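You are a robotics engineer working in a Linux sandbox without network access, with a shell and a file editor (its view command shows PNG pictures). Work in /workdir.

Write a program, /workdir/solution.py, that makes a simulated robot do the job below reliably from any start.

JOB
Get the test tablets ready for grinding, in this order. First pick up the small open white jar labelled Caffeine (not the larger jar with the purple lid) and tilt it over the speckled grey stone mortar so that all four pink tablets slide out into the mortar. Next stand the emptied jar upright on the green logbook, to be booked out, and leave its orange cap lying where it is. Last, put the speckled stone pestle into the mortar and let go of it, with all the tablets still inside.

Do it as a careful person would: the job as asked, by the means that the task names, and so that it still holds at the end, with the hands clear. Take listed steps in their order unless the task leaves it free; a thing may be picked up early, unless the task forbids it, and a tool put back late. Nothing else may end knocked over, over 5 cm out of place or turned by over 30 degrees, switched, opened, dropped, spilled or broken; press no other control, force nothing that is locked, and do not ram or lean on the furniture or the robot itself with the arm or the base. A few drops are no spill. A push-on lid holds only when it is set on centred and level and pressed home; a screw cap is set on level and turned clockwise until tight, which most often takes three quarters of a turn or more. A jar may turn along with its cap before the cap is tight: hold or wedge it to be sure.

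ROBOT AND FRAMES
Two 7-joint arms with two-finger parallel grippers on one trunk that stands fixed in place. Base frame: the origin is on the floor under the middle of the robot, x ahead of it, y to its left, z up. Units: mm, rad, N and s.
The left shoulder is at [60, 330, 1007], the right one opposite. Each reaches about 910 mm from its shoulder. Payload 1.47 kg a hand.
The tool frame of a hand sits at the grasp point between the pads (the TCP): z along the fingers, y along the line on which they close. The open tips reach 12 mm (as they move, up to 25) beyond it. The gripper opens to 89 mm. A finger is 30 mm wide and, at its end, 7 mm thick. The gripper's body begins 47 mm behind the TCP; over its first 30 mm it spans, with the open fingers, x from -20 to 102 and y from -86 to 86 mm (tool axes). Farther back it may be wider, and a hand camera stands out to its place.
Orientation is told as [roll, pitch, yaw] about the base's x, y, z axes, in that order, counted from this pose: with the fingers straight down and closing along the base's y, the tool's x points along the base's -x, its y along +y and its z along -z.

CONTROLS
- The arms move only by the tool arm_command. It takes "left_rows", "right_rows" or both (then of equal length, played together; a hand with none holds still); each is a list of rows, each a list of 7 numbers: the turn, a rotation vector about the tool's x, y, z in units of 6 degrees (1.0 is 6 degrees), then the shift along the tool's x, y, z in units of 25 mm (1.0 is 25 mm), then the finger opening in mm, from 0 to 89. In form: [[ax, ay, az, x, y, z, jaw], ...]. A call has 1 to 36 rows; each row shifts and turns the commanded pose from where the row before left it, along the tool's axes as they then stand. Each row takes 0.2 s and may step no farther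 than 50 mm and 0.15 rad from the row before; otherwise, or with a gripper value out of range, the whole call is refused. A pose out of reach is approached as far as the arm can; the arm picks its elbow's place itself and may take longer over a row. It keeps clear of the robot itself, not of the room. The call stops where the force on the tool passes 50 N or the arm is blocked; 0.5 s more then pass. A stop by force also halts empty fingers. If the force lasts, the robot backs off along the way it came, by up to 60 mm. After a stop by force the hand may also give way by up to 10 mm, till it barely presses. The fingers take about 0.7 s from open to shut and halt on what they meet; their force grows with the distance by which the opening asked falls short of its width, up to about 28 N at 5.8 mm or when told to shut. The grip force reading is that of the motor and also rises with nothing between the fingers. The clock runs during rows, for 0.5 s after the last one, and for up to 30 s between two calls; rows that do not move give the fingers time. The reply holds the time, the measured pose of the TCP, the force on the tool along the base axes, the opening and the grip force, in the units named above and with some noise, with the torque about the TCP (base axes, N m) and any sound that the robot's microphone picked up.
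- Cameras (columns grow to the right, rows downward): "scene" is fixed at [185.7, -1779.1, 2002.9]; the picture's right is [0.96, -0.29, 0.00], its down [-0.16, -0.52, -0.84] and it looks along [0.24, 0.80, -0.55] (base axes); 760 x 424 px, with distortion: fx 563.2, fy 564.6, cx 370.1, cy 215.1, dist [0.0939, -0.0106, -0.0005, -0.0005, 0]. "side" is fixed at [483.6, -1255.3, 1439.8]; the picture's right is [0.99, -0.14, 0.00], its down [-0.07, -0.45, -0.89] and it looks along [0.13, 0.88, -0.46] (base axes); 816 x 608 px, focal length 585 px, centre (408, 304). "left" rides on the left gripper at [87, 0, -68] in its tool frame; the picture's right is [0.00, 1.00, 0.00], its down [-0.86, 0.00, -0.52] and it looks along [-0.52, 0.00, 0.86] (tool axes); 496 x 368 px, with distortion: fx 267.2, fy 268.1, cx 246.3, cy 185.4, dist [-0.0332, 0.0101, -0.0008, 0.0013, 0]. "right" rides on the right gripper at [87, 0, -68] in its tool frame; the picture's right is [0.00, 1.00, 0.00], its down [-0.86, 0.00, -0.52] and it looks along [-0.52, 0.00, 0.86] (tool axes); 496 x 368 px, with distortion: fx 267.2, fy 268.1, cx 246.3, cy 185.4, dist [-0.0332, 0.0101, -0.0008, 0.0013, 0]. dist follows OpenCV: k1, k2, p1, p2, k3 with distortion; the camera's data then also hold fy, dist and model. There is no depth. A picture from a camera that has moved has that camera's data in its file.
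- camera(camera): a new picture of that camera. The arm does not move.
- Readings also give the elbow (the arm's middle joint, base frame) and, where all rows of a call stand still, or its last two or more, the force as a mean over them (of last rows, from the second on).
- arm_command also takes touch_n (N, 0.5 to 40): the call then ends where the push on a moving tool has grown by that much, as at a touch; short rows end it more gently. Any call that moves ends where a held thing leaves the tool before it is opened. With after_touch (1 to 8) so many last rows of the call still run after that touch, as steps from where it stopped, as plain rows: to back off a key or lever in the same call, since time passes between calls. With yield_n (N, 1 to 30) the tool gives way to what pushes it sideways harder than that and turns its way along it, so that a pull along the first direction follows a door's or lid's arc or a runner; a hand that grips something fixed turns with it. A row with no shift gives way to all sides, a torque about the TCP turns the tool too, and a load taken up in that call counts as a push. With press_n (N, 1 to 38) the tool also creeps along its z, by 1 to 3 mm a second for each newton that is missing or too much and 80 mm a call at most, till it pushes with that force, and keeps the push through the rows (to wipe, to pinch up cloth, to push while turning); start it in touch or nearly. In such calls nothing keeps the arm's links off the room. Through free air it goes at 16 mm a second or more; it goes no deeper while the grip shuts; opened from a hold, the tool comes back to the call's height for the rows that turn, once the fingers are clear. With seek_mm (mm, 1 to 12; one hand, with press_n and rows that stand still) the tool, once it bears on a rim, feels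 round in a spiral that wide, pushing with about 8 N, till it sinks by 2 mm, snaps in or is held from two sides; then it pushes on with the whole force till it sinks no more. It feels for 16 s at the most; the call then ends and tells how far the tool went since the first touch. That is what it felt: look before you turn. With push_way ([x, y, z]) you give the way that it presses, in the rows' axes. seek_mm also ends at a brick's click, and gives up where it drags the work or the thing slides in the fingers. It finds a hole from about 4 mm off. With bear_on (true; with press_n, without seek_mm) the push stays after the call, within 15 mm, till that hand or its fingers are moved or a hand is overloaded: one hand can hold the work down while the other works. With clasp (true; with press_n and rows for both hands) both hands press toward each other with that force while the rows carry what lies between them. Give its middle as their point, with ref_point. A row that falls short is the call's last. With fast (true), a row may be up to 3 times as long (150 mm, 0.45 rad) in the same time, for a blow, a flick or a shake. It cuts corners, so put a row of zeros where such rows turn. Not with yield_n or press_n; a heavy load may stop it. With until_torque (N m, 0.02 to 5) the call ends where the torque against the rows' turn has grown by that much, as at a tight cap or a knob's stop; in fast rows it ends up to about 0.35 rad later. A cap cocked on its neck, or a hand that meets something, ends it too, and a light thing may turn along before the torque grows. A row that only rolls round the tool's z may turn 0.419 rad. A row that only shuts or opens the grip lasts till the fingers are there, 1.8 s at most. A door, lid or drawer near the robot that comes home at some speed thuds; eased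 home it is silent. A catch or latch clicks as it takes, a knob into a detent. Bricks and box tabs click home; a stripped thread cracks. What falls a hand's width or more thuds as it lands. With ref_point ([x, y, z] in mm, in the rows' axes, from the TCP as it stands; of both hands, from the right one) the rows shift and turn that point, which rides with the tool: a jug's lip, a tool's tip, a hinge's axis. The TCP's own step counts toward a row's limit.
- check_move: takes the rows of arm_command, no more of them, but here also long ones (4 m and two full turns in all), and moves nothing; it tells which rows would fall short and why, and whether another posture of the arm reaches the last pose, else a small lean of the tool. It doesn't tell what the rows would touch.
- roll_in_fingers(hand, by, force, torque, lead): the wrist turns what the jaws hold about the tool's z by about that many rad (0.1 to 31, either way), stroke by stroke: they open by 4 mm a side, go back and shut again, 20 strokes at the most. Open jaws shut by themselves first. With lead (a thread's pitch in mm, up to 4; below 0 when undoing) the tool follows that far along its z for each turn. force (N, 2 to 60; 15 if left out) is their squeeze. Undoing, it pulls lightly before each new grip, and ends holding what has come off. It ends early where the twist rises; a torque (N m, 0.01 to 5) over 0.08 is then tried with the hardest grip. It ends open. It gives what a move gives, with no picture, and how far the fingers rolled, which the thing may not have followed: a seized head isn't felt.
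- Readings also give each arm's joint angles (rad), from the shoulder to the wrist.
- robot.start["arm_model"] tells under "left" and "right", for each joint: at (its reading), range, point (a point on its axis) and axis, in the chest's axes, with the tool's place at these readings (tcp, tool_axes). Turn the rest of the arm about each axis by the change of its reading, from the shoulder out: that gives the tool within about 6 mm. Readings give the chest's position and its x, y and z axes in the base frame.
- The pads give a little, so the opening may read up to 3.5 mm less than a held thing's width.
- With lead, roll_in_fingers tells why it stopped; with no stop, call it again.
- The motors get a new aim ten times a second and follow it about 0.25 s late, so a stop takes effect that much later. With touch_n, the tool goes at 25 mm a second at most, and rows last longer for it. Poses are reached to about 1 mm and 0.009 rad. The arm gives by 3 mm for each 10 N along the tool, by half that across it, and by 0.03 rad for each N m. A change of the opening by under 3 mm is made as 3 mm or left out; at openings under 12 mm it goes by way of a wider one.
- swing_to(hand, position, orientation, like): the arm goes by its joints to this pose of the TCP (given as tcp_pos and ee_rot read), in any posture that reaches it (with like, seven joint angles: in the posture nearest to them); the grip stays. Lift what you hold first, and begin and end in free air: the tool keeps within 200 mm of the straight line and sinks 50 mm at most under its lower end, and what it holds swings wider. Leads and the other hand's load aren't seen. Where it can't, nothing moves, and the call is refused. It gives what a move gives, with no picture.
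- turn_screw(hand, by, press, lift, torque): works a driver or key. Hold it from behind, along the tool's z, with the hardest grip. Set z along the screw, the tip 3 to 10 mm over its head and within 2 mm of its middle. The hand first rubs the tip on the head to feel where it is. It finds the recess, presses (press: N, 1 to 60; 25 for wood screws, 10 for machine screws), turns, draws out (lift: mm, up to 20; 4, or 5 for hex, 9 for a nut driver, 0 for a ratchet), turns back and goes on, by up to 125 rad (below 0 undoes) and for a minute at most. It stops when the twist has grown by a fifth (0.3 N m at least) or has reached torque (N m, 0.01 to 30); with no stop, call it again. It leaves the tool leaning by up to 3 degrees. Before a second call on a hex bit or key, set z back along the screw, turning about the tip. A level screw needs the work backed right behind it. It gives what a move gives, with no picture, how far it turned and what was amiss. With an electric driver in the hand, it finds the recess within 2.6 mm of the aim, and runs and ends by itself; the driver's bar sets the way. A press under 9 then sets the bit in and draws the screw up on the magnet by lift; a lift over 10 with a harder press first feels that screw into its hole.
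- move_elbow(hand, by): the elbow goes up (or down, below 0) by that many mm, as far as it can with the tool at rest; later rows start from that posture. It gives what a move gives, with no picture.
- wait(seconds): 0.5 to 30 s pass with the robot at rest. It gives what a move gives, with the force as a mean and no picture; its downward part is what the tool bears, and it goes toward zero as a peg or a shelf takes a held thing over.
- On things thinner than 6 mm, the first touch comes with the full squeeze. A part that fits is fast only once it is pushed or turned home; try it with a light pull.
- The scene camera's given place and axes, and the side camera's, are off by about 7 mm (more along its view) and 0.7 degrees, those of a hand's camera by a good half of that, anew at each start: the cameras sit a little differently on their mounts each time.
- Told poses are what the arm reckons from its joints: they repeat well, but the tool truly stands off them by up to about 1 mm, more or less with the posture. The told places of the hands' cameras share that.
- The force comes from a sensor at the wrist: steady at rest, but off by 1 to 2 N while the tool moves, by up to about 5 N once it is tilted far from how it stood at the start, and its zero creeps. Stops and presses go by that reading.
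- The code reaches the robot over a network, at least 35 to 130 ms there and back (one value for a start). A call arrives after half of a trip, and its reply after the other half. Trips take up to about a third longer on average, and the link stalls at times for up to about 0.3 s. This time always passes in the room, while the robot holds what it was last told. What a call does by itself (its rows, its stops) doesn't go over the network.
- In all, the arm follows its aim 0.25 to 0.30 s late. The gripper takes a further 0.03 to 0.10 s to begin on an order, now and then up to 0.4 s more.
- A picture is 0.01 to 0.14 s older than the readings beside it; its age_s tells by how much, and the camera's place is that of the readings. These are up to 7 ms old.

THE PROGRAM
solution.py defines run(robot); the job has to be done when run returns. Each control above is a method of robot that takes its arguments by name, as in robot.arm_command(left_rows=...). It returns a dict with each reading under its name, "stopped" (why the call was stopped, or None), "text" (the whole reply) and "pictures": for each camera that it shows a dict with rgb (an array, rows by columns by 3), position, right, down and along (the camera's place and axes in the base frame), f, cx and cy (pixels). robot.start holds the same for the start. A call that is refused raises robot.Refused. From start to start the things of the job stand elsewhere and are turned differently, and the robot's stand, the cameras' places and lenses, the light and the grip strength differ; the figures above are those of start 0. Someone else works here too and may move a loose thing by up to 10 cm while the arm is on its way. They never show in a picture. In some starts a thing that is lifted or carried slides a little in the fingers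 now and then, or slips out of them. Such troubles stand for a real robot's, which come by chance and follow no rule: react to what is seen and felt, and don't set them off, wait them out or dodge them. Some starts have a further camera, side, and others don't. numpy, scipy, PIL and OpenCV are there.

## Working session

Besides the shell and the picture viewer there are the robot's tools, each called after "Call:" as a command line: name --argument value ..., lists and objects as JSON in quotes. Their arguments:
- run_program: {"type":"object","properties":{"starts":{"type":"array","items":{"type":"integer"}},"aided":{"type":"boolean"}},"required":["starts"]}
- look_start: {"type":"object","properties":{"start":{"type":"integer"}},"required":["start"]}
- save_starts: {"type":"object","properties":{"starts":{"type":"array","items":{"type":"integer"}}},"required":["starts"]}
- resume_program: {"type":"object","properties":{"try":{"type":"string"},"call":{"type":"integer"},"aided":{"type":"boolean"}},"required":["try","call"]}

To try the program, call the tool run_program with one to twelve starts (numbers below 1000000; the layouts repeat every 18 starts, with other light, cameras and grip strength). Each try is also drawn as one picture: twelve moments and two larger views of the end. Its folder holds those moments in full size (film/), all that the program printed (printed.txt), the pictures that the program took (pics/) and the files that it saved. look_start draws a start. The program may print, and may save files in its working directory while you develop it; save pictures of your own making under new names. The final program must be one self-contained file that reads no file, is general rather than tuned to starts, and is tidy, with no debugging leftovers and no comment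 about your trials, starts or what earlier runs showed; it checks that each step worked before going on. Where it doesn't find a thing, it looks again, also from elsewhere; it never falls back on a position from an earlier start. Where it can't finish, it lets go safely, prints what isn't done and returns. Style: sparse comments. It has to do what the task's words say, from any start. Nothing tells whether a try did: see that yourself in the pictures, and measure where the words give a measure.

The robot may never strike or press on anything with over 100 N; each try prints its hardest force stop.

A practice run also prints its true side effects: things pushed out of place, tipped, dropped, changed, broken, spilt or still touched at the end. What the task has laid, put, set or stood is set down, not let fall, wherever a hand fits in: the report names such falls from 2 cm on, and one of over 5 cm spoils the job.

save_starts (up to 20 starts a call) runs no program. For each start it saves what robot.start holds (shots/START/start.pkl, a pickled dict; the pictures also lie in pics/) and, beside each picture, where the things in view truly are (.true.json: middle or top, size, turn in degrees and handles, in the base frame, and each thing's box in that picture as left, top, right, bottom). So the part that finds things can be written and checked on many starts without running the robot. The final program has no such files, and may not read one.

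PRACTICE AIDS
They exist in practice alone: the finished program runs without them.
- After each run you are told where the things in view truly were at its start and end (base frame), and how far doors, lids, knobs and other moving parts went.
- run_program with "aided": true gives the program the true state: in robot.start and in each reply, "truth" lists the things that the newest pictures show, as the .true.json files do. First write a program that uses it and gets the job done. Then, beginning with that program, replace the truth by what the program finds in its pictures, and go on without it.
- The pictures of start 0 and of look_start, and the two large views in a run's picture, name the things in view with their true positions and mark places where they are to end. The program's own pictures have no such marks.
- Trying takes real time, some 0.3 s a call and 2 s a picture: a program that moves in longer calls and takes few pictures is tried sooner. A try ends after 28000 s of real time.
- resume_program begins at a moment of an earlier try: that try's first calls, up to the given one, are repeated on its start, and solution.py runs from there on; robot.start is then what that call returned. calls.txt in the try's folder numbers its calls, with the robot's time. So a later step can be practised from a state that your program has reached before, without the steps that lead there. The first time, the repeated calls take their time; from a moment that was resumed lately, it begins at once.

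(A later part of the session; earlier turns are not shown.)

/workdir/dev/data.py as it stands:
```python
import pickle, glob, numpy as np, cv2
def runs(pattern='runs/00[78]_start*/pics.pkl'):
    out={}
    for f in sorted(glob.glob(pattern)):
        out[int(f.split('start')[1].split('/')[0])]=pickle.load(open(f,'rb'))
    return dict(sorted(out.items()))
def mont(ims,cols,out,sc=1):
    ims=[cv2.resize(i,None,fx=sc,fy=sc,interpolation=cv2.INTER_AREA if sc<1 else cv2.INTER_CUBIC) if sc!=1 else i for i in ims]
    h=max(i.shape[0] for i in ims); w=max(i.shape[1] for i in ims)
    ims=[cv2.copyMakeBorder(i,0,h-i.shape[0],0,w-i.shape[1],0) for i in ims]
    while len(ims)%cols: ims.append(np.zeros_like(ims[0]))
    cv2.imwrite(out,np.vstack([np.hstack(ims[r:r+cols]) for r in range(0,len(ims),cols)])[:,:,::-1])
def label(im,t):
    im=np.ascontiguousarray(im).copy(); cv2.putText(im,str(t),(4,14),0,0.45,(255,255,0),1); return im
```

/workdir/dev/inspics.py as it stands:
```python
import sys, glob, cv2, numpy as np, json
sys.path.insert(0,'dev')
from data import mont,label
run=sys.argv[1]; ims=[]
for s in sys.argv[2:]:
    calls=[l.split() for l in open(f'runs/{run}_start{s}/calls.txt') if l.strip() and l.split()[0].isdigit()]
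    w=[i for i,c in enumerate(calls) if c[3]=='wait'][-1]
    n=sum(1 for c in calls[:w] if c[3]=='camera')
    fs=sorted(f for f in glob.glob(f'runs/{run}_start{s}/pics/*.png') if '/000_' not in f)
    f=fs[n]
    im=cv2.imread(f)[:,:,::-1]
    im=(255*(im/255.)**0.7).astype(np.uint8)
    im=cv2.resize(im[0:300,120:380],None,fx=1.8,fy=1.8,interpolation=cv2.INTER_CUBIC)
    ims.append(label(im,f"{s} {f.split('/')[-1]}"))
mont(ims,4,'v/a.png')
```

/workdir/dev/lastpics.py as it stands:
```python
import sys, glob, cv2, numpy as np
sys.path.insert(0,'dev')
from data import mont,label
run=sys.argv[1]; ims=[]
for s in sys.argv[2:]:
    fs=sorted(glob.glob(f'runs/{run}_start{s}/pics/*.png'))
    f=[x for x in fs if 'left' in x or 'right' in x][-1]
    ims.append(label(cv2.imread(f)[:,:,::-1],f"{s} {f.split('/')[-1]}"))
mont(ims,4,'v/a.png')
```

View /workdir/v/a.png

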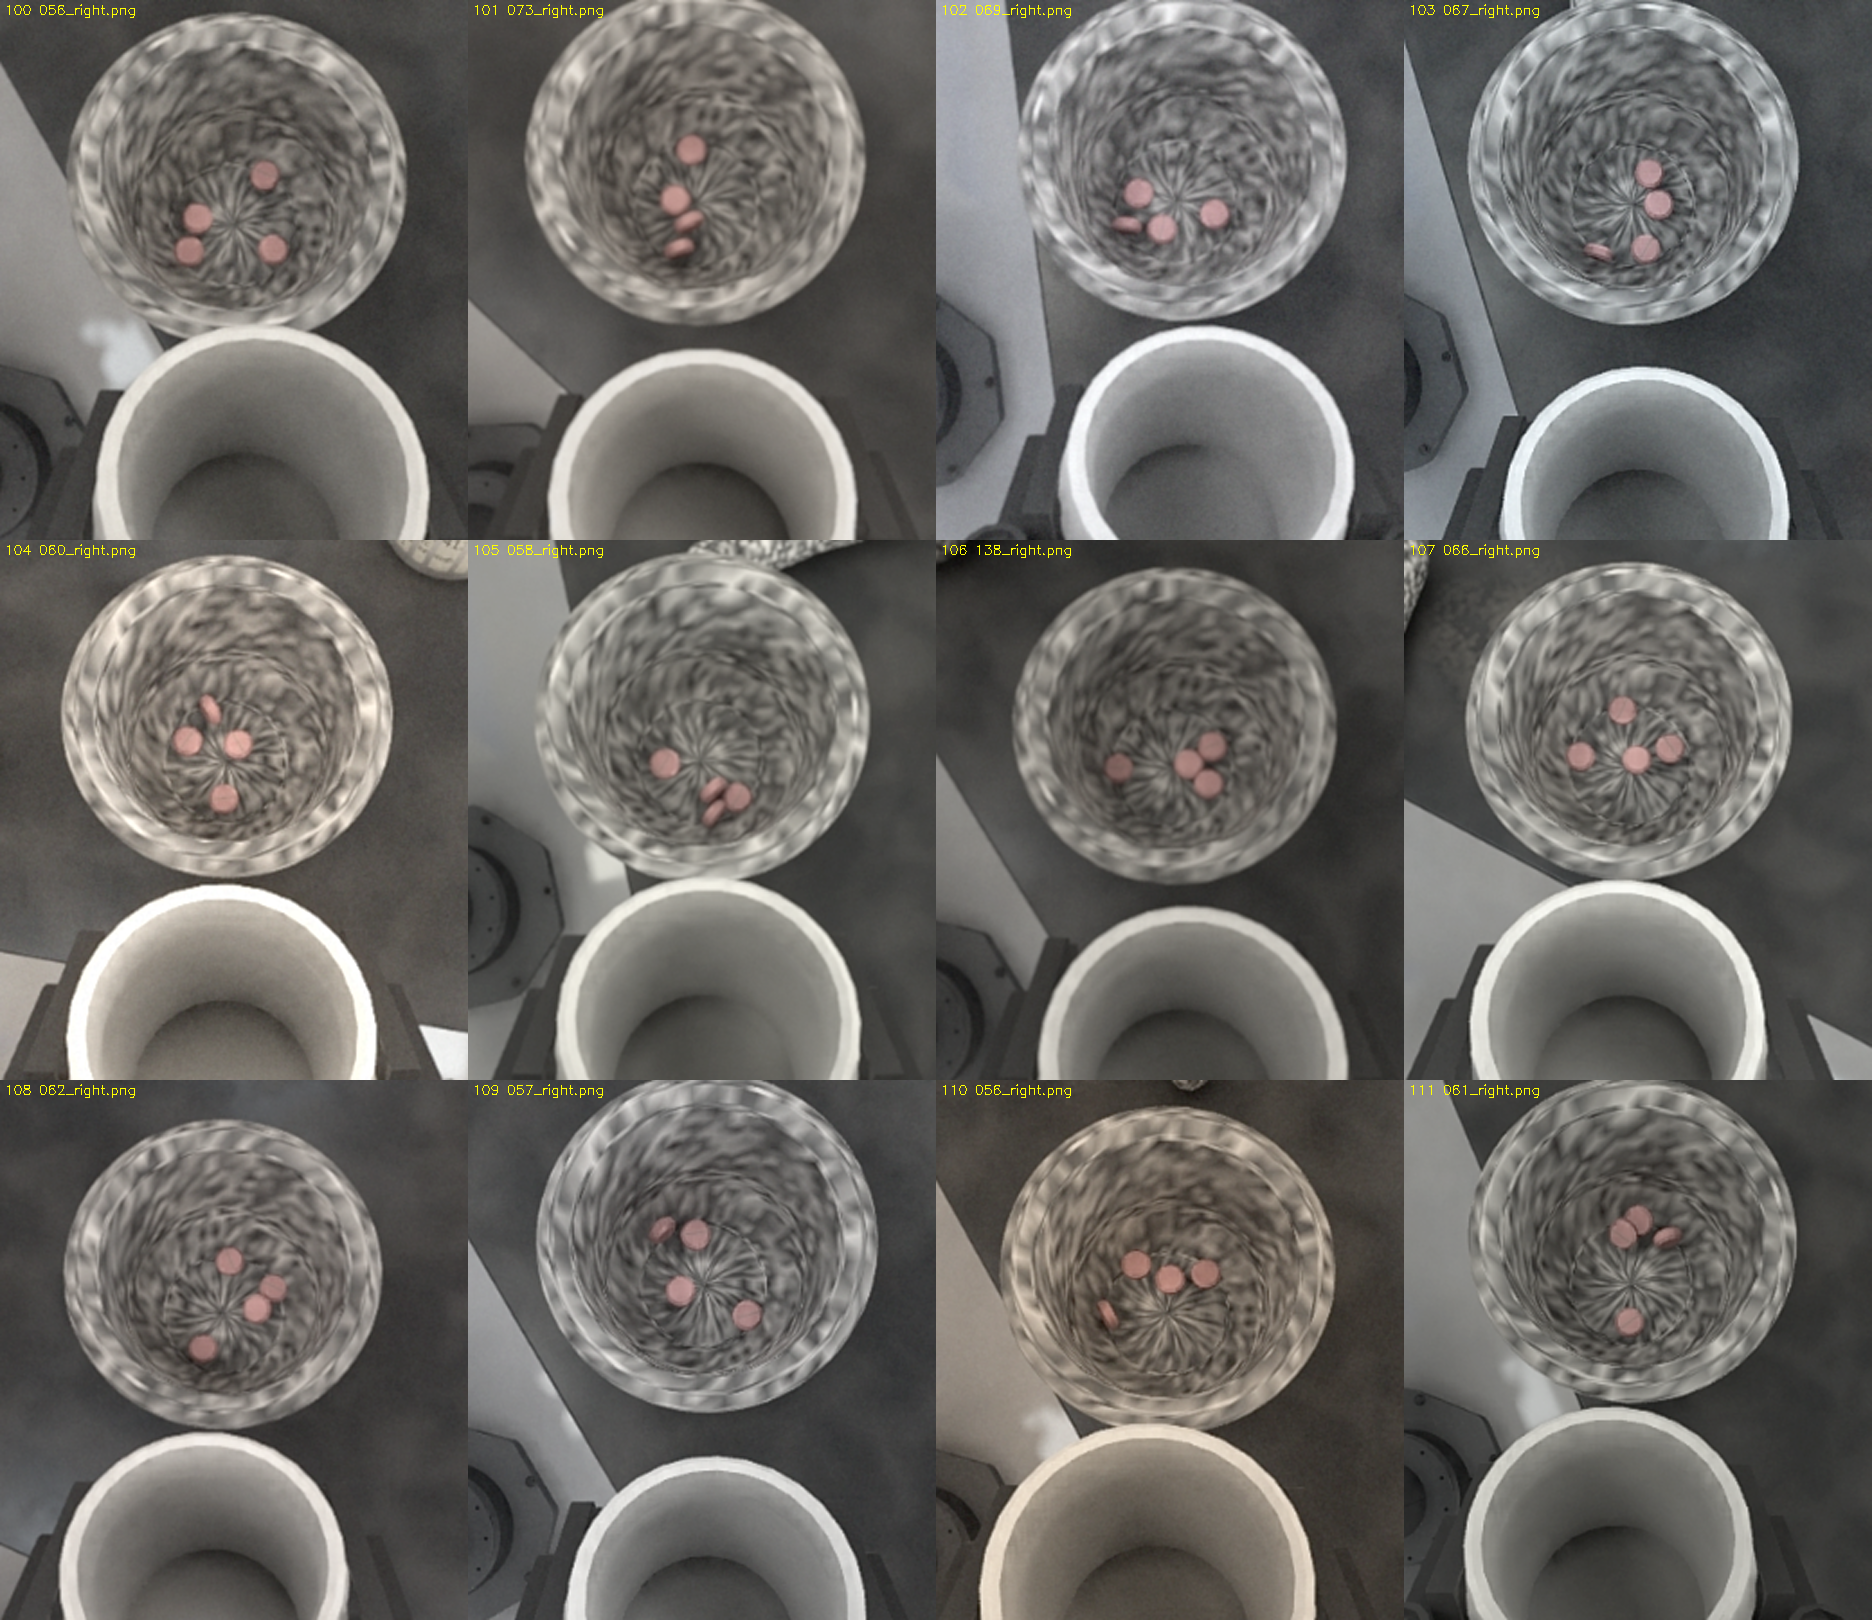

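Call:
run_program --starts '[112,113,114,115,116,117,5004,5009,5014,5019,5024,5029]'

```text
start 112: the program ran to its end; ended at 204 s after 110 calls; force stops 0; side effects: none; picture: runs/034_start112/film.png
truly, at the start (base frame, mm): tablet jar middle [548.0, 10.0, 886.0], turned -150.0 degrees; mortar middle [675.0, 187.0, 895.0], turned -159.0 degrees; sample logbook middle [681.0, -364.0, 856.0], turned -18.0 degrees; pestle middle [619.0, 412.0, 869.0], turned 19.0 degrees
truly, at the end (base frame, mm): tablet jar middle [682.0, -359.0, 899.0], turned -173.0 degrees; mortar middle [675.0, 187.0, 895.0], turned -159.0 degrees; tablet middle [663.0, 172.0, 877.0], turned 118.0 degrees; tablet middle [699.0, 187.0, 877.0], turned -19.0 degrees; sample logbook middle [681.0, -364.0, 856.0], turned -18.0 degrees; pestle middle [692.0, 162.0, 939.0], turned 123.0 degrees; bench towel middle [629.0, 678.0, 851.0], its own corners [[508.0, 829.0, 852.0], [517.0, 531.0, 852.0], [740.0, 532.0, 851.0], [732.0, 829.0, 851.0]], 100% lying open
truly, parts that move: prep bench fourth drawer slides from 0 (shut) to 380 (open) mm: 0 at the start, 0 to 0 on the way, 0 at the end; prep bench fifth drawer slides from 0 (shut) to 380 (open) mm: 0 at the start, 0 to 0 on the way, 0 at the end; prep bench sixth top drawer slides from 0 (shut) to 380 (open) mm: 0 at the start, 0 to 0 on the way, 0 at the end; prep bench third top drawer slides from 0 (shut) to 380 (open) mm: 0 at the start, 0 to 0 on the way, 0 at the end
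Done.

start 113: the program ran to its end; ended at 196 s after 108 calls; force stops 0; side effects: none; picture: runs/034_start113/film.png
truly, at the start (base frame, mm): tablet jar middle [580.0, -206.0, 886.0], turned 168.0 degrees; mortar middle [722.0, 33.0, 895.0], turned -13.0 degrees; sample logbook middle [648.0, -490.0, 856.0], turned 171.0 degrees; pestle middle [706.0, 316.0, 869.0], turned 162.0 degrees
truly, at the end (base frame, mm): tablet jar middle [642.0, -482.0, 899.0], turned 152.0 degrees; mortar middle [722.0, 33.0, 895.0], turned -13.0 degrees; tablet middle [705.0, 60.0, 881.0], turned -137.0 degrees; tablet middle [703.0, 37.0, 877.0], turned -14.0 degrees; sample logbook middle [648.0, -490.0, 856.0], turned 171.0 degrees; pestle middle [724.0, 10.0, 937.0], turned 99.0 degrees
truly, parts that move: prep bench fifth drawer slides from 0 (shut) to 380 (open) mm: 0 at the start, 0 to 0 on the way, 0 at the end; prep bench fourth drawer slides from 0 (shut) to 380 (open) mm: 0 at the start, 0 to 0 on the way, 0 at the end; prep bench sixth top drawer slides from 0 (shut) to 380 (open) mm: 0 at the start, 0 to 0 on the way, 0 at the end; prep bench sixth medium drawer slides from 0 (shut) to 380 (open) mm: 0 at the start, 0 to 0 on the way, 0 at the end
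Done.

start 114: the program ran to its end; ended at 193 s after 95 calls; force stops 0; side effects: none; picture: runs/034_start114/film.png
truly, at the start (base frame, mm): tablet jar middle [690.0, -18.0, 886.0], turned -9.0 degrees; mortar middle [642.0, 111.0, 895.0], turned 107.0 degrees; sample logbook middle [792.0, -319.0, 856.0], turned -3.0 degrees; pestle middle [640.0, 308.0, 869.0], turned -66.0 degrees
truly, at the end (base frame, mm): tablet jar middle [794.0, -319.0, 899.0], turned -35.0 degrees; mortar middle [642.0, 111.0, 895.0], turned 107.0 degrees; tablet middle [611.0, 113.0, 882.0], turned -82.0 degrees; tablet middle [658.0, 119.0, 877.0], turned -113.0 degrees; sample logbook middle [792.0, -319.0, 856.0], turned -3.0 degrees; pestle middle [651.0, 86.0, 937.0], turned 107.0 degrees
truly, parts that move: prep bench fifth drawer slides from 0 (shut) to 380 (open) mm: 0 at the start, 0 to 0 on the way, 0 at the end; prep bench fourth drawer slides from 0 (shut) to 380 (open) mm: 0 at the start, 0 to 0 on the way, 0 at the end; prep bench third top drawer slides from 0 (shut) to 380 (open) mm: 0 at the start, 0 to 0 on the way, 0 at the end
Done.

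start 115: the program ran to its end; ended at 197 s after 101 calls; force stops 0; side effects: none; picture: runs/034_start115/film.png
truly, at the start (base frame, mm): tablet jar middle [587.0, -296.0, 886.0], turned -111.0 degrees; mortar middle [636.0, -57.0, 895.0], turned 145.0 degrees; sample logbook middle [576.0, -476.0, 856.0], turned -168.0 degrees; pestle middle [589.0, 221.0, 869.0], turned -140.0 degrees; sampling spoon middle [798.0, 130.0, 857.0], turned -80.0 degrees
truly, at the end (base frame, mm): tablet jar middle [567.0, -473.0, 899.0], turned -113.0 degrees; mortar middle [636.0, -57.0, 895.0], turned 145.0 degrees; tablet middle [624.0, -29.0, 877.0], turned 161.0 degrees; tablet middle [656.0, -34.0, 877.0], turned -55.0 degrees; tablet middle [641.0, -27.0, 877.0], turned -87.0 degrees; sample logbook middle [576.0, -476.0, 856.0], turned -168.0 degrees; pestle middle [636.0, -83.0, 937.0], turned 86.0 degrees; bench towel middle [629.0, 628.0, 851.0], its own corners [[508.0, 779.0, 852.0], [517.0, 481.0, 852.0], [740.0, 481.0, 851.0], [732.0, 779.0, 851.0]], 100% lying open; tablet jar cap middle [720.0, -360.0, 858.0], turned -90.0 degrees
Done.

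start 116: the program ran to its end; ended at 216 s after 123 calls; force stops 0; side effects: none; picture: runs/034_start116/film.png
truly, at the start (base frame, mm): tablet jar middle [582.0, -350.0, 886.0], turned -69.0 degrees; mortar middle [612.0, -57.0, 895.0], turned -50.0 degrees; sample logbook middle [639.0, -570.0, 856.0], turned 68.0 degrees; pestle middle [613.0, 301.0, 869.0], turned 101.0 degrees
truly, at the end (base frame, mm): tablet jar middle [641.0, -563.0, 899.0], turned -91.0 degrees; mortar middle [612.0, -57.0, 895.0], turned -50.0 degrees; tablet middle [641.0, -67.0, 881.0], turned -139.0 degrees; tablet middle [642.0, -50.0, 882.0], turned 71.0 degrees; sample logbook middle [639.0, -570.0, 856.0], turned 68.0 degrees; pestle middle [610.0, -79.0, 934.0], turned 74.0 degrees; bench towel middle [679.0, 628.0, 851.0], its own corners [[558.0, 779.0, 852.0], [567.0, 481.0, 852.0], [790.0, 482.0, 851.0], [782.0, 779.0, 851.0]], 100% lying open
truly, parts that move: prep bench fifth drawer slides from 0 (shut) to 380 (open) mm: 0 at the start, 0 to 0 on the way, 0 at the end; prep bench fourth drawer slides from 0 (shut) to 380 (open) mm: 0 at the start, 0 to 0 on the way, 0 at the end
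Done.

start 117: the program ran to its end; ended at 294 s after 157 calls; force stops 0; side effects: none; picture: runs/034_start117/film.png
truly, at the start (base frame, mm): tablet jar middle [713.0, -197.0, 886.0], turned 52.0 degrees; mortar middle [725.0, 14.0, 895.0], turned 78.0 degrees; sample logbook middle [690.0, -548.0, 856.0], turned 46.0 degrees; pestle middle [757.0, 405.0, 869.0], turned -147.0 degrees
truly, at the end (base frame, mm): tablet jar middle [687.0, -543.0, 899.0], turned 8.0 degrees; mortar middle [725.0, 14.0, 895.0], turned 78.0 degrees; tablet middle [744.0, 14.0, 877.0], turned -170.0 degrees; tablet middle [747.0, 31.0, 882.0], turned 173.0 degrees; tablet middle [756.0, 6.0, 881.0], turned -83.0 degrees; sample logbook middle [690.0, -548.0, 856.0], turned 46.0 degrees; pestle middle [733.0, -12.0, 938.0], turned 103.0 degrees
truly, parts that move: prep bench fifth drawer slides from 0 (shut) to 380 (open) mm: 0 at the start, 0 to 0 on the way, 0 at the end; prep bench fourth drawer slides from 0 (shut) to 380 (open) mm: 0 at the start, 0 to 0 on the way, 0 at the end; prep bench sixth top drawer slides from 0 (shut) to 380 (open) mm: 0 at the start, 0 to 0 on the way, 0 at the end; prep bench third top drawer slides from 0 (shut) to 380 (open) mm: 0 at the start, 0 to 0 on the way, 0 at the end; prep bench third medium drawer slides from 0 (shut) to 380 (open) mm: 0 at the start, 0 to 0 on the way, 0 at the end
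Setback: the pestle had to be drawn clear first.
Done.

start 5004: the program ran to its end; ended at 330 s after 178 calls; force stops 0; side effects: none; picture: runs/034_start5004/film.png
truly, at the start (base frame, mm): tablet jar middle [595.0, -288.0, 886.0], turned 120.0 degrees; mortar middle [718.0, -57.0, 895.0], turned -176.0 degrees; sample logbook middle [627.0, -675.0, 856.0], turned 24.0 degrees; pestle middle [632.0, 362.0, 869.0], turned 6.0 degrees
truly, at the end (base frame, mm): tablet jar middle [630.0, -670.0, 899.0], turned 120.0 degrees; mortar middle [718.0, -57.0, 895.0], turned -176.0 degrees; tablet middle [701.0, -80.0, 881.0], turned -123.0 degrees; sample logbook middle [627.0, -675.0, 856.0], turned 24.0 degrees; pestle middle [741.0, -66.0, 937.0], turned 149.0 degrees; bench towel middle [679.0, 628.0, 851.0], its own corners [[558.0, 779.0, 852.0], [567.0, 481.0, 852.0], [790.0, 482.0, 851.0], [782.0, 779.0, 851.0]], 100% lying open
truly, parts that move: prep bench fifth drawer slides from 0 (shut) to 380 (open) mm: 0 at the start, 0 to 0 on the way, 0 at the end; prep bench fourth drawer slides from 0 (shut) to 380 (open) mm: 0 at the start, 0 to 0 on the way, 0 at the end; prep bench sixth top drawer slides from 0 (shut) to 380 (open) mm: 0 at the start, 0 to 0 on the way, 0 at the end; prep bench sixth medium drawer slides from 0 (shut) to 380 (open) mm: 0 at the start, 0 to 0 on the way, 0 at the end; prep bench third top drawer slides from 0 (shut) to 380 (open) mm: 0 at the start, 0 to 0 on the way, 0 at the end
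Setback: the load slipped down and has landed.
Setback: the load slipped down and has landed.
Done.

start 5009: the program ran to its end; ended at 208 s after 120 calls; force stops 0; side effects: none; picture: runs/034_start5009/film.png
truly, at the start (base frame, mm): tablet jar middle [580.0, -206.0, 886.0], turned 168.0 degrees; mortar middle [722.0, 33.0, 895.0], turned -13.0 degrees; sample logbook middle [648.0, -490.0, 856.0], turned 171.0 degrees; pestle middle [706.0, 316.0, 869.0], turned 162.0 degrees
truly, at the end (base frame, mm): tablet jar middle [642.0, -486.0, 899.0], turned 119.0 degrees; mortar middle [722.0, 33.0, 895.0], turned -13.0 degrees; tablet middle [743.0, 40.0, 877.0], turned -161.0 degrees; tablet middle [701.0, 52.0, 877.0], turned -19.0 degrees; sample logbook middle [648.0, -490.0, 856.0], turned 171.0 degrees; pestle middle [730.0, 12.0, 935.0], turned 100.0 degrees
truly, parts that move: prep bench fifth drawer slides from 0 (shut) to 380 (open) mm: 0 at the start, 0 to 0 on the way, 0 at the end; prep bench sixth medium drawer slides from 0 (shut) to 380 (open) mm: 0 at the start, 0 to 0 on the way, 0 at the end
Done.

start 5014: the program ran to its end; ended at 311 s after 153 calls; force stops 0; side effects: none; picture: runs/034_start5014/film.png
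truly, at the start (base frame, mm): tablet jar middle [604.0, -158.0, 886.0], turned 97.0 degrees; mortar middle [614.0, -14.0, 895.0], turned 107.0 degrees; sample logbook middle [631.0, -453.0, 856.0], turned 93.0 degrees; pestle middle [731.0, 250.0, 869.0], turned -46.0 degrees
truly, at the end (base frame, mm): tablet jar middle [630.0, -450.0, 899.0], turned 68.0 degrees; mortar middle [614.0, -14.0, 895.0], turned 107.0 degrees; tablet middle [635.0, -9.0, 877.0], turned -173.0 degrees; tablet middle [591.0, 5.0, 877.0], turned -14.0 degrees; sample logbook middle [631.0, -453.0, 856.0], turned 93.0 degrees; pestle middle [621.0, -39.0, 937.0], turned 101.0 degrees
Setback: the load slipped down and has landed.
Setback: the load slipped out of the fingers.
Done.

start 5019: the program ran to its end; ended at 202 s after 112 calls; force stops 0; side effects: none; picture: runs/034_start5019/film.png
truly, at the start (base frame, mm): tablet jar middle [662.0, -150.0, 886.0], turned 76.0 degrees; mortar middle [552.0, -19.0, 895.0], turned 4.0 degrees; tablet middle [650.0, -146.0, 857.0], turned 111.0 degrees; sample logbook middle [587.0, -581.0, 856.0], turned -104.0 degrees; pestle middle [644.0, 98.0, 869.0], turned 10.0 degrees
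truly, at the end (base frame, mm): tablet jar middle [580.0, -587.0, 899.0], turned 54.0 degrees; mortar middle [552.0, -19.0, 895.0], turned 4.0 degrees; tablet middle [580.0, -30.0, 881.0], turned -156.0 degrees; tablet middle [542.0, 10.0, 877.0], turned -99.0 degrees; tablet middle [538.0, -4.0, 877.0], turned -57.0 degrees; tablet middle [557.0, 11.0, 877.0], turned 161.0 degrees; sample logbook middle [587.0, -581.0, 856.0], turned -104.0 degrees; pestle middle [560.0, -46.0, 938.0], turned 89.0 degrees; bench towel middle [629.0, 678.0, 851.0], its own corners [[508.0, 829.0, 852.0], [517.0, 531.0, 852.0], [740.0, 531.0, 851.0], [732.0, 829.0, 851.0]], 100% lying open
Done.

start 5024: the program ran to its end; ended at 190 s after 96 calls; force stops 0; side effects: none; picture: runs/034_start5024/film.png
truly, at the start (base frame, mm): tablet jar middle [577.0, -156.0, 886.0], turned 104.0 degrees; mortar middle [623.0, -19.0, 895.0], turned 113.0 degrees; tablet middle [575.0, -144.0, 857.0], turned 99.0 degrees; tablet middle [565.0, -158.0, 857.0], turned 139.0 degrees; tablet middle [579.0, -168.0, 857.0], turned 179.0 degrees; sample logbook middle [645.0, -463.0, 856.0], turned 25.0 degrees; pestle middle [705.0, 169.0, 869.0], turned 95.0 degrees
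truly, at the end (base frame, mm): tablet jar middle [646.0, -463.0, 899.0], turned 83.0 degrees; mortar middle [623.0, -19.0, 895.0], turned 113.0 degrees; tablet middle [648.0, -13.0, 882.0], turned -129.0 degrees; tablet middle [598.0, -8.0, 882.0], turned 108.0 degrees; sample logbook middle [645.0, -463.0, 856.0], turned 25.0 degrees; pestle middle [628.0, -38.0, 937.0], turned 103.0 degrees; bench towel middle [679.0, 628.0, 851.0], its own corners [[558.0, 779.0, 852.0], [567.0, 481.0, 852.0], [790.0, 482.0, 851.0], [782.0, 779.0, 851.0]], 100% lying open
truly, parts that move: prep bench fifth drawer slides from 0 (shut) to 380 (open) mm: 0 at the start, 0 to 0 on the way, 0 at the end; prep bench fourth drawer slides from 0 (shut) to 380 (open) mm: 0 at the start, 0 to 0 on the way, 0 at the end
Done.

start 5029: the program ran to its end; ended at 191 s after 102 calls; force stops 0; side effects: none; picture: runs/034_start5029/film.png
truly, at the start (base frame, mm): tablet jar middle [587.0, -296.0, 886.0], turned -111.0 degrees; mortar middle [636.0, -57.0, 895.0], turned 145.0 degrees; sample logbook middle [576.0, -476.0, 856.0], turned -168.0 degrees; pestle middle [589.0, 221.0, 869.0], turned -140.0 degrees
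truly, at the end (base frame, mm): tablet jar middle [578.0, -477.0, 899.0], turned -127.0 degrees; mortar middle [636.0, -57.0, 895.0], turned 145.0 degrees; tablet middle [616.0, -66.0, 877.0], turned -71.0 degrees; tablet middle [620.0, -52.0, 877.0], turned 49.0 degrees; sample logbook middle [576.0, -476.0, 856.0], turned -168.0 degrees; pestle middle [637.0, -80.0, 935.0], turned 86.0 degrees; bench towel middle [629.0, 628.0, 851.0], its own corners [[508.0, 779.0, 852.0], [517.0, 481.0, 852.0], [740.0, 482.0, 851.0], [732.0, 779.0, 851.0]], 100% lying open; tablet jar cap middle [720.0, -360.0, 858.0], turned -90.0 degrees
truly, parts that move: prep bench fifth drawer slides from 0 (shut) to 380 (open) mm: 0 at the start, 0 to 0 on the way, 0 at the end; prep bench fourth drawer slides from 0 (shut) to 380 (open) mm: 0 at the start, 0 to 0 on the way, 0 at the end; prep bench third top drawer slides from 0 (shut) to 380 (open) mm: 0 at the start, 0 to 0 on the way, 0 at the end
Done.
```

```bash
cd /workdir; S="112 113 114 115 116 117 5004 5009 5014 5019 5024 5029"; python dev/inspics.py 034 $S; cp v/a.png v/b.png; python dev/lastpics.py 034 $S; for s in 117 5004 5014; do echo -n "$s: "; ls runs/034_start$s/pics | grep png | sed 's/.png//; s/_right/R/; s/_left/L/; s/_scene/S/; s/_side/D/' | tr '\n' ' '; echo; done
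```

```text
117: 000L 000R 000S 000D 003R 007L 010R 012L 014L 018R 021R 028R 030R 033R 035R 037R 041R 043R 046R 048R 049R 052R 062R 066R 068R 070R 073R 075R 077R 079R 082R 084R 086R 088R 091R 093R 095R 098R 100R 102R 104R 109R 116L 118L 125L 130L 132L 134L 146R 148L 150L 153R 156R 163L 165L 167L 170L 172L 175L 176L 180L 184L 
5004: 000L 000R 000S 000D 003R 007L 010R 012L 014L 018R 021R 028R 030R 033R 035R 037R 041R 043R 046R 048R 051R 052R 055R 065R 069R 071R 073R 076R 078R 080R 082R 085R 087R 089R 091R 094R 096R 098R 100R 103R 110R 112L 114L 118R 120R 126R 128R 131R 133R 135R 138R 141R 147R 149L 152L 155R 157R 163R 165R 167R 169R 172R 175R 180R 187L 189L 191L 193L 195L 199L 200L 203L 208L 
5014: 000L 000R 000S 000D 003R 007L 009R 011L 014L 018R 020R 027R 029R 032R 034R 036R 041R 042R 045R 054R 058R 060R 063R 065R 067R 070R 072R 079R 081L 084L 087R 090R 096R 098R 101R 103R 105R 108R 111R 113R 118R 125L 127L 130L 132L 134L 142R 144L 146L 150R 152R 159L 161L 163L 166L 168L 173L 174L 177L 182L 
```

View /workdir/v/b.png

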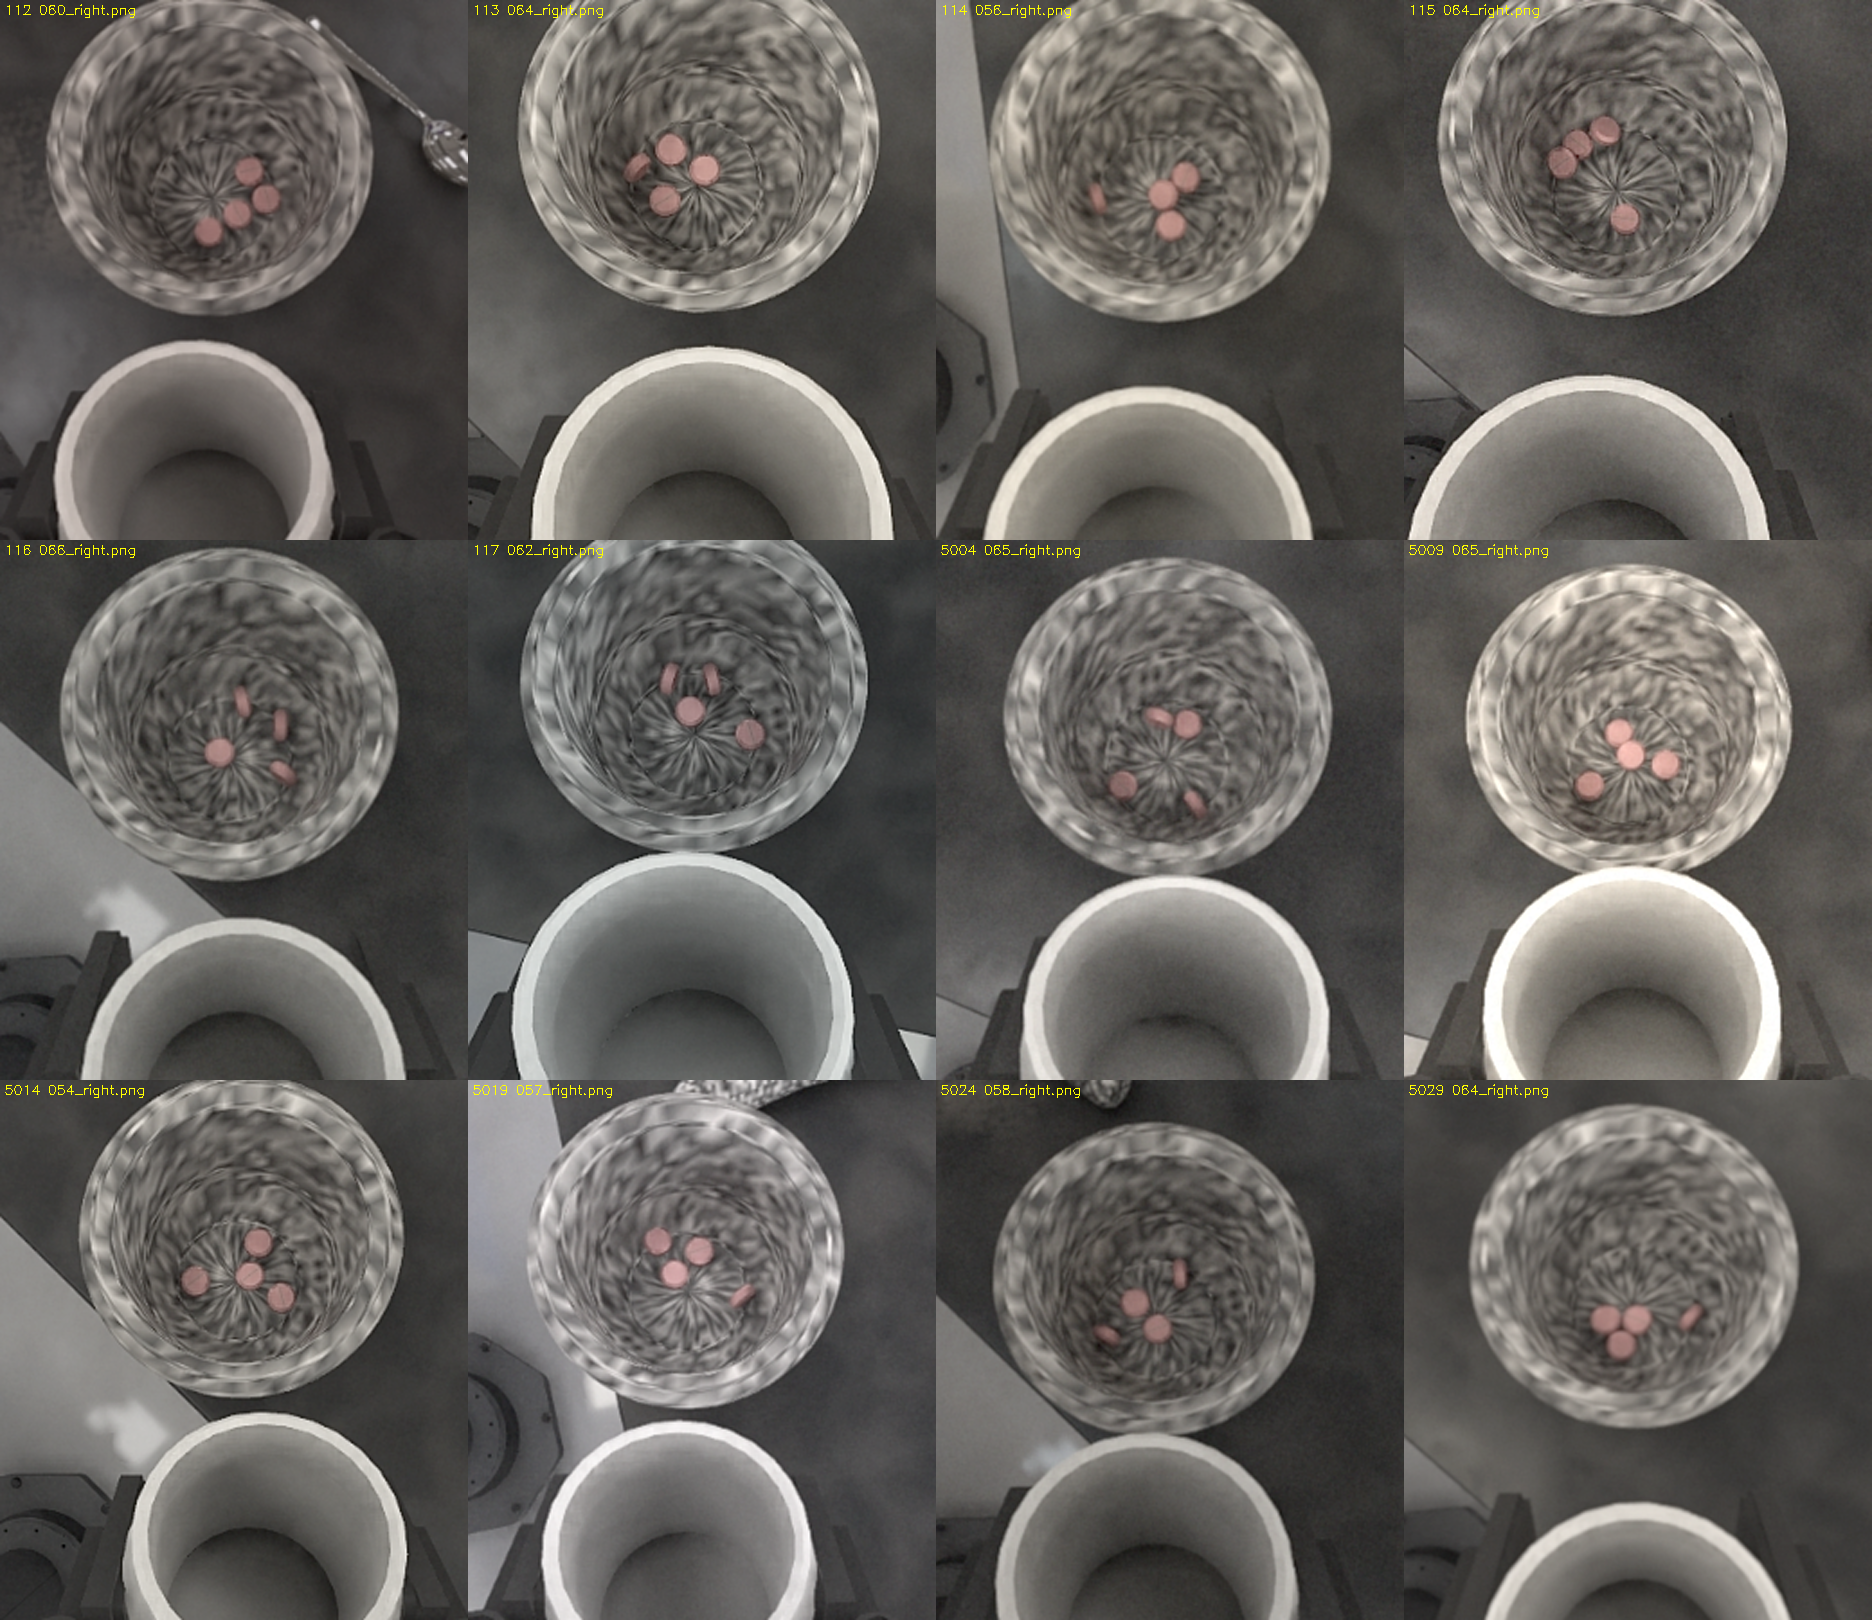

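View /workdir/v/a.png

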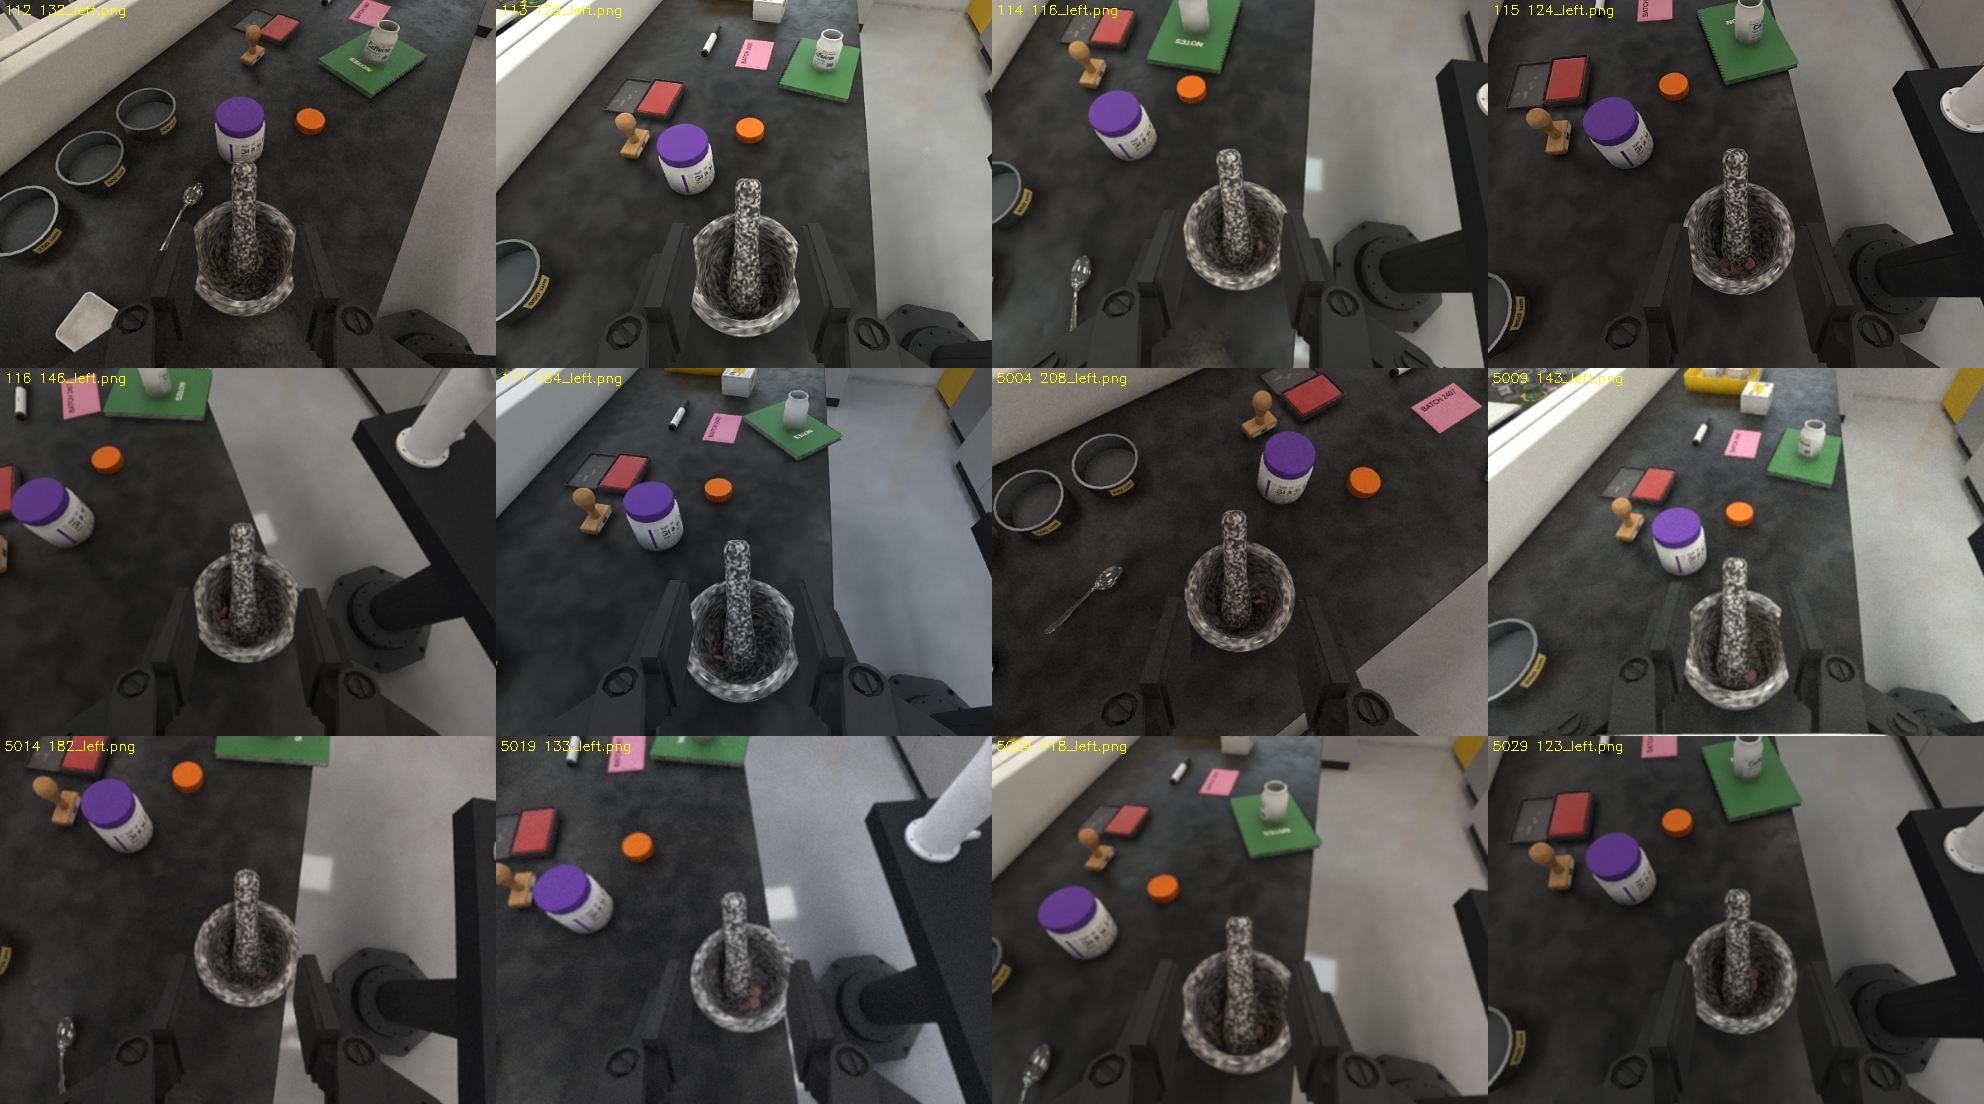

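```bash
cd /workdir; python - <<'E'
import sys, cv2
sys.path.insert(0,'dev')
from data import mont,label
L=[('034_start5014','072_right'),('034_start5014','132_left'),('034_start5014','134_left'),('034_start5014','144_left'),
   ('034_start5004','103_right'),('034_start5004','141_right'),('033_start106','037_right'),('033_start108','089_right'),
   ('033_start107','122_left'),('033_start107','136_left'),('033_start107','140_left'),('033_start107','168_left'),
   ('034_start117','116_left'),('034_start117','130_left'),('034_start117','134_left'),('034_start117','163_left')]
mont([label(cv2.imread(f'runs/{r}/pics/{p}.png')[:,:,::-1],r[9:]+' '+p) for r,p in L],4,'v/a.png',0.9)
E
cmp solution.py runs/034_start112/solution.py && cmp solution.py runs/033_start100/solution.py && echo same; grep -nE "open\(|pickle|truth|trace|import " solution.py
```

```text
same
2:from copy import copy
3:from itertools import product
5:import cv2
6:import numpy as np
7:from scipy import ndimage
8:from scipy.spatial.transform import Rotation
```

View /workdir/v/a.png

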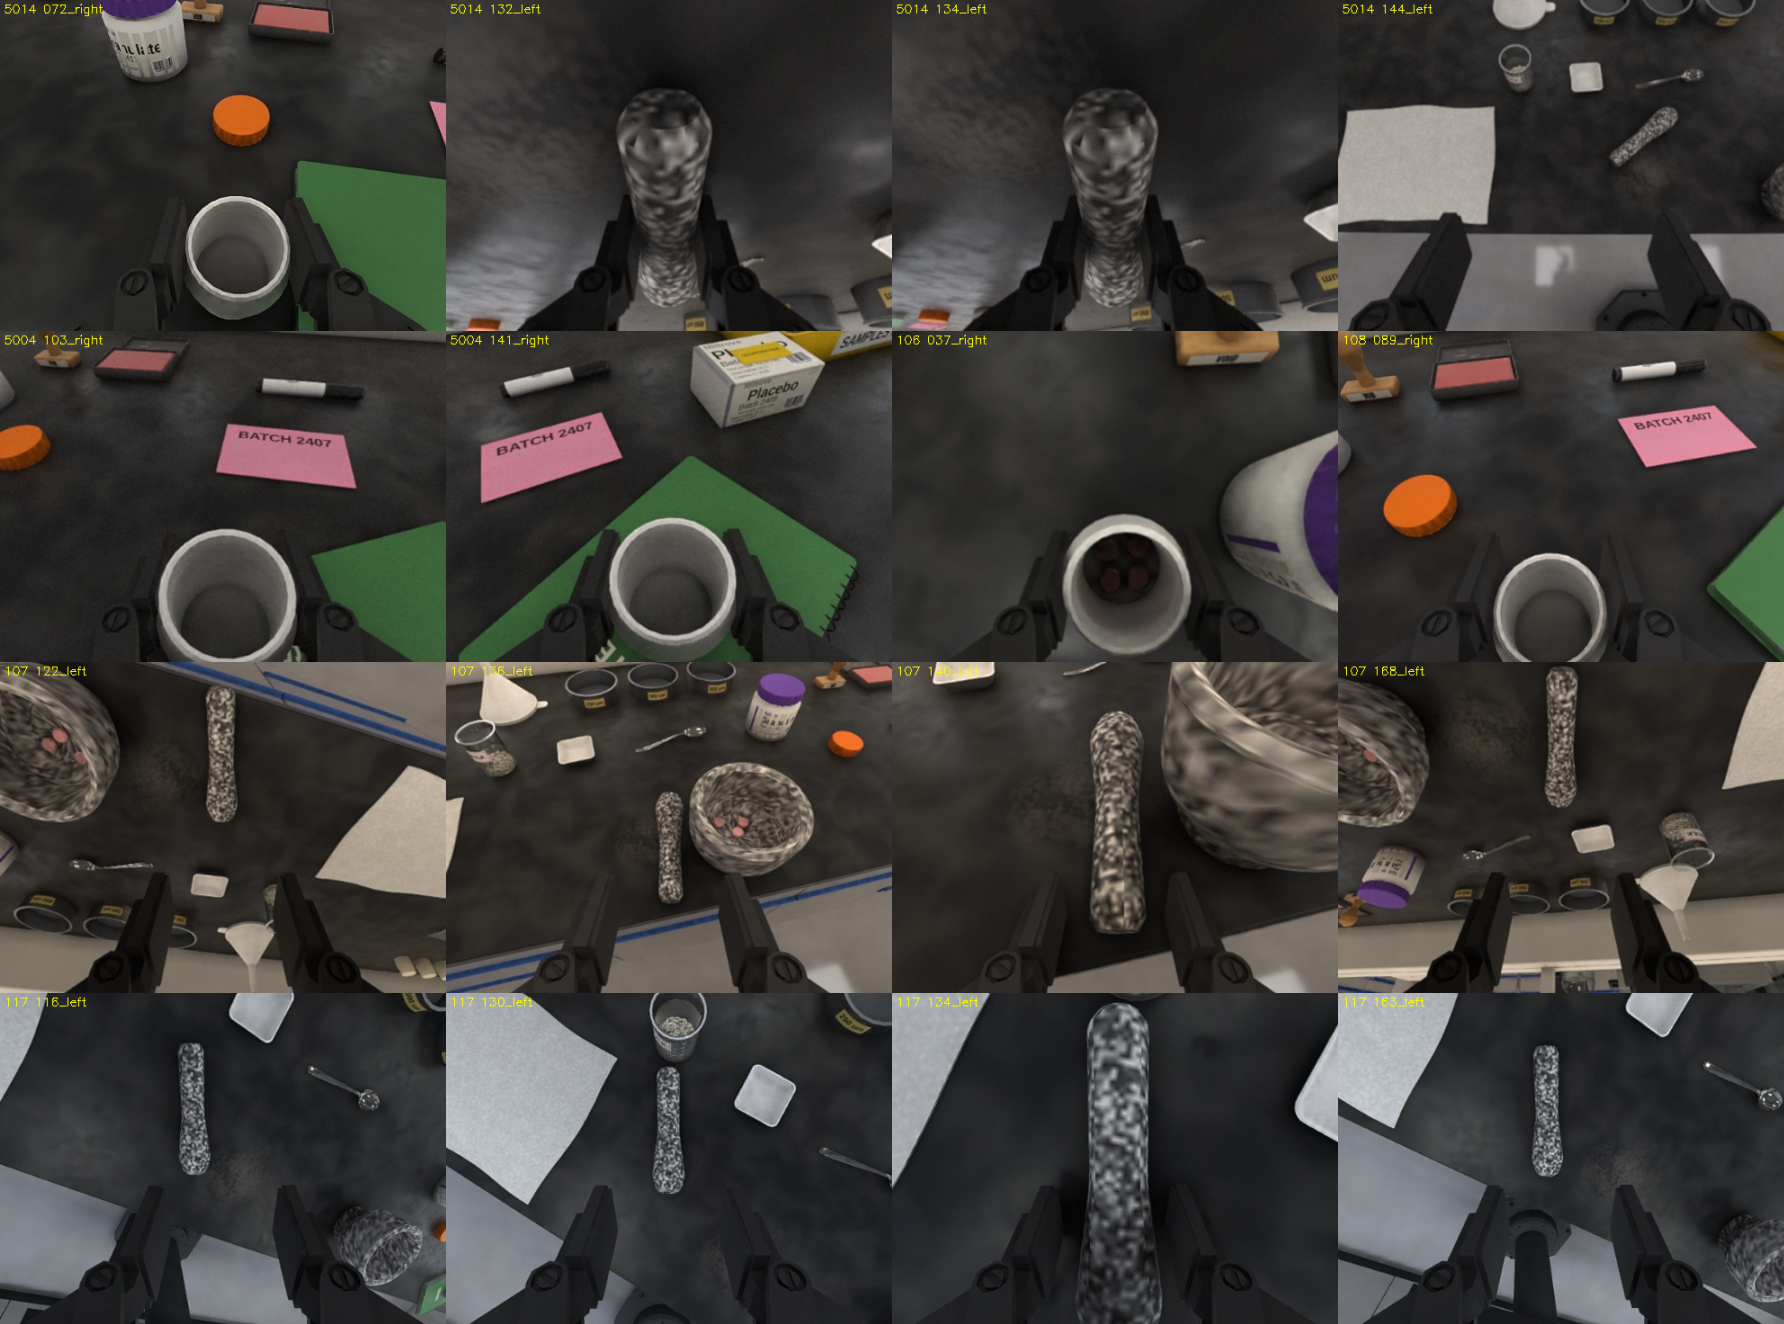

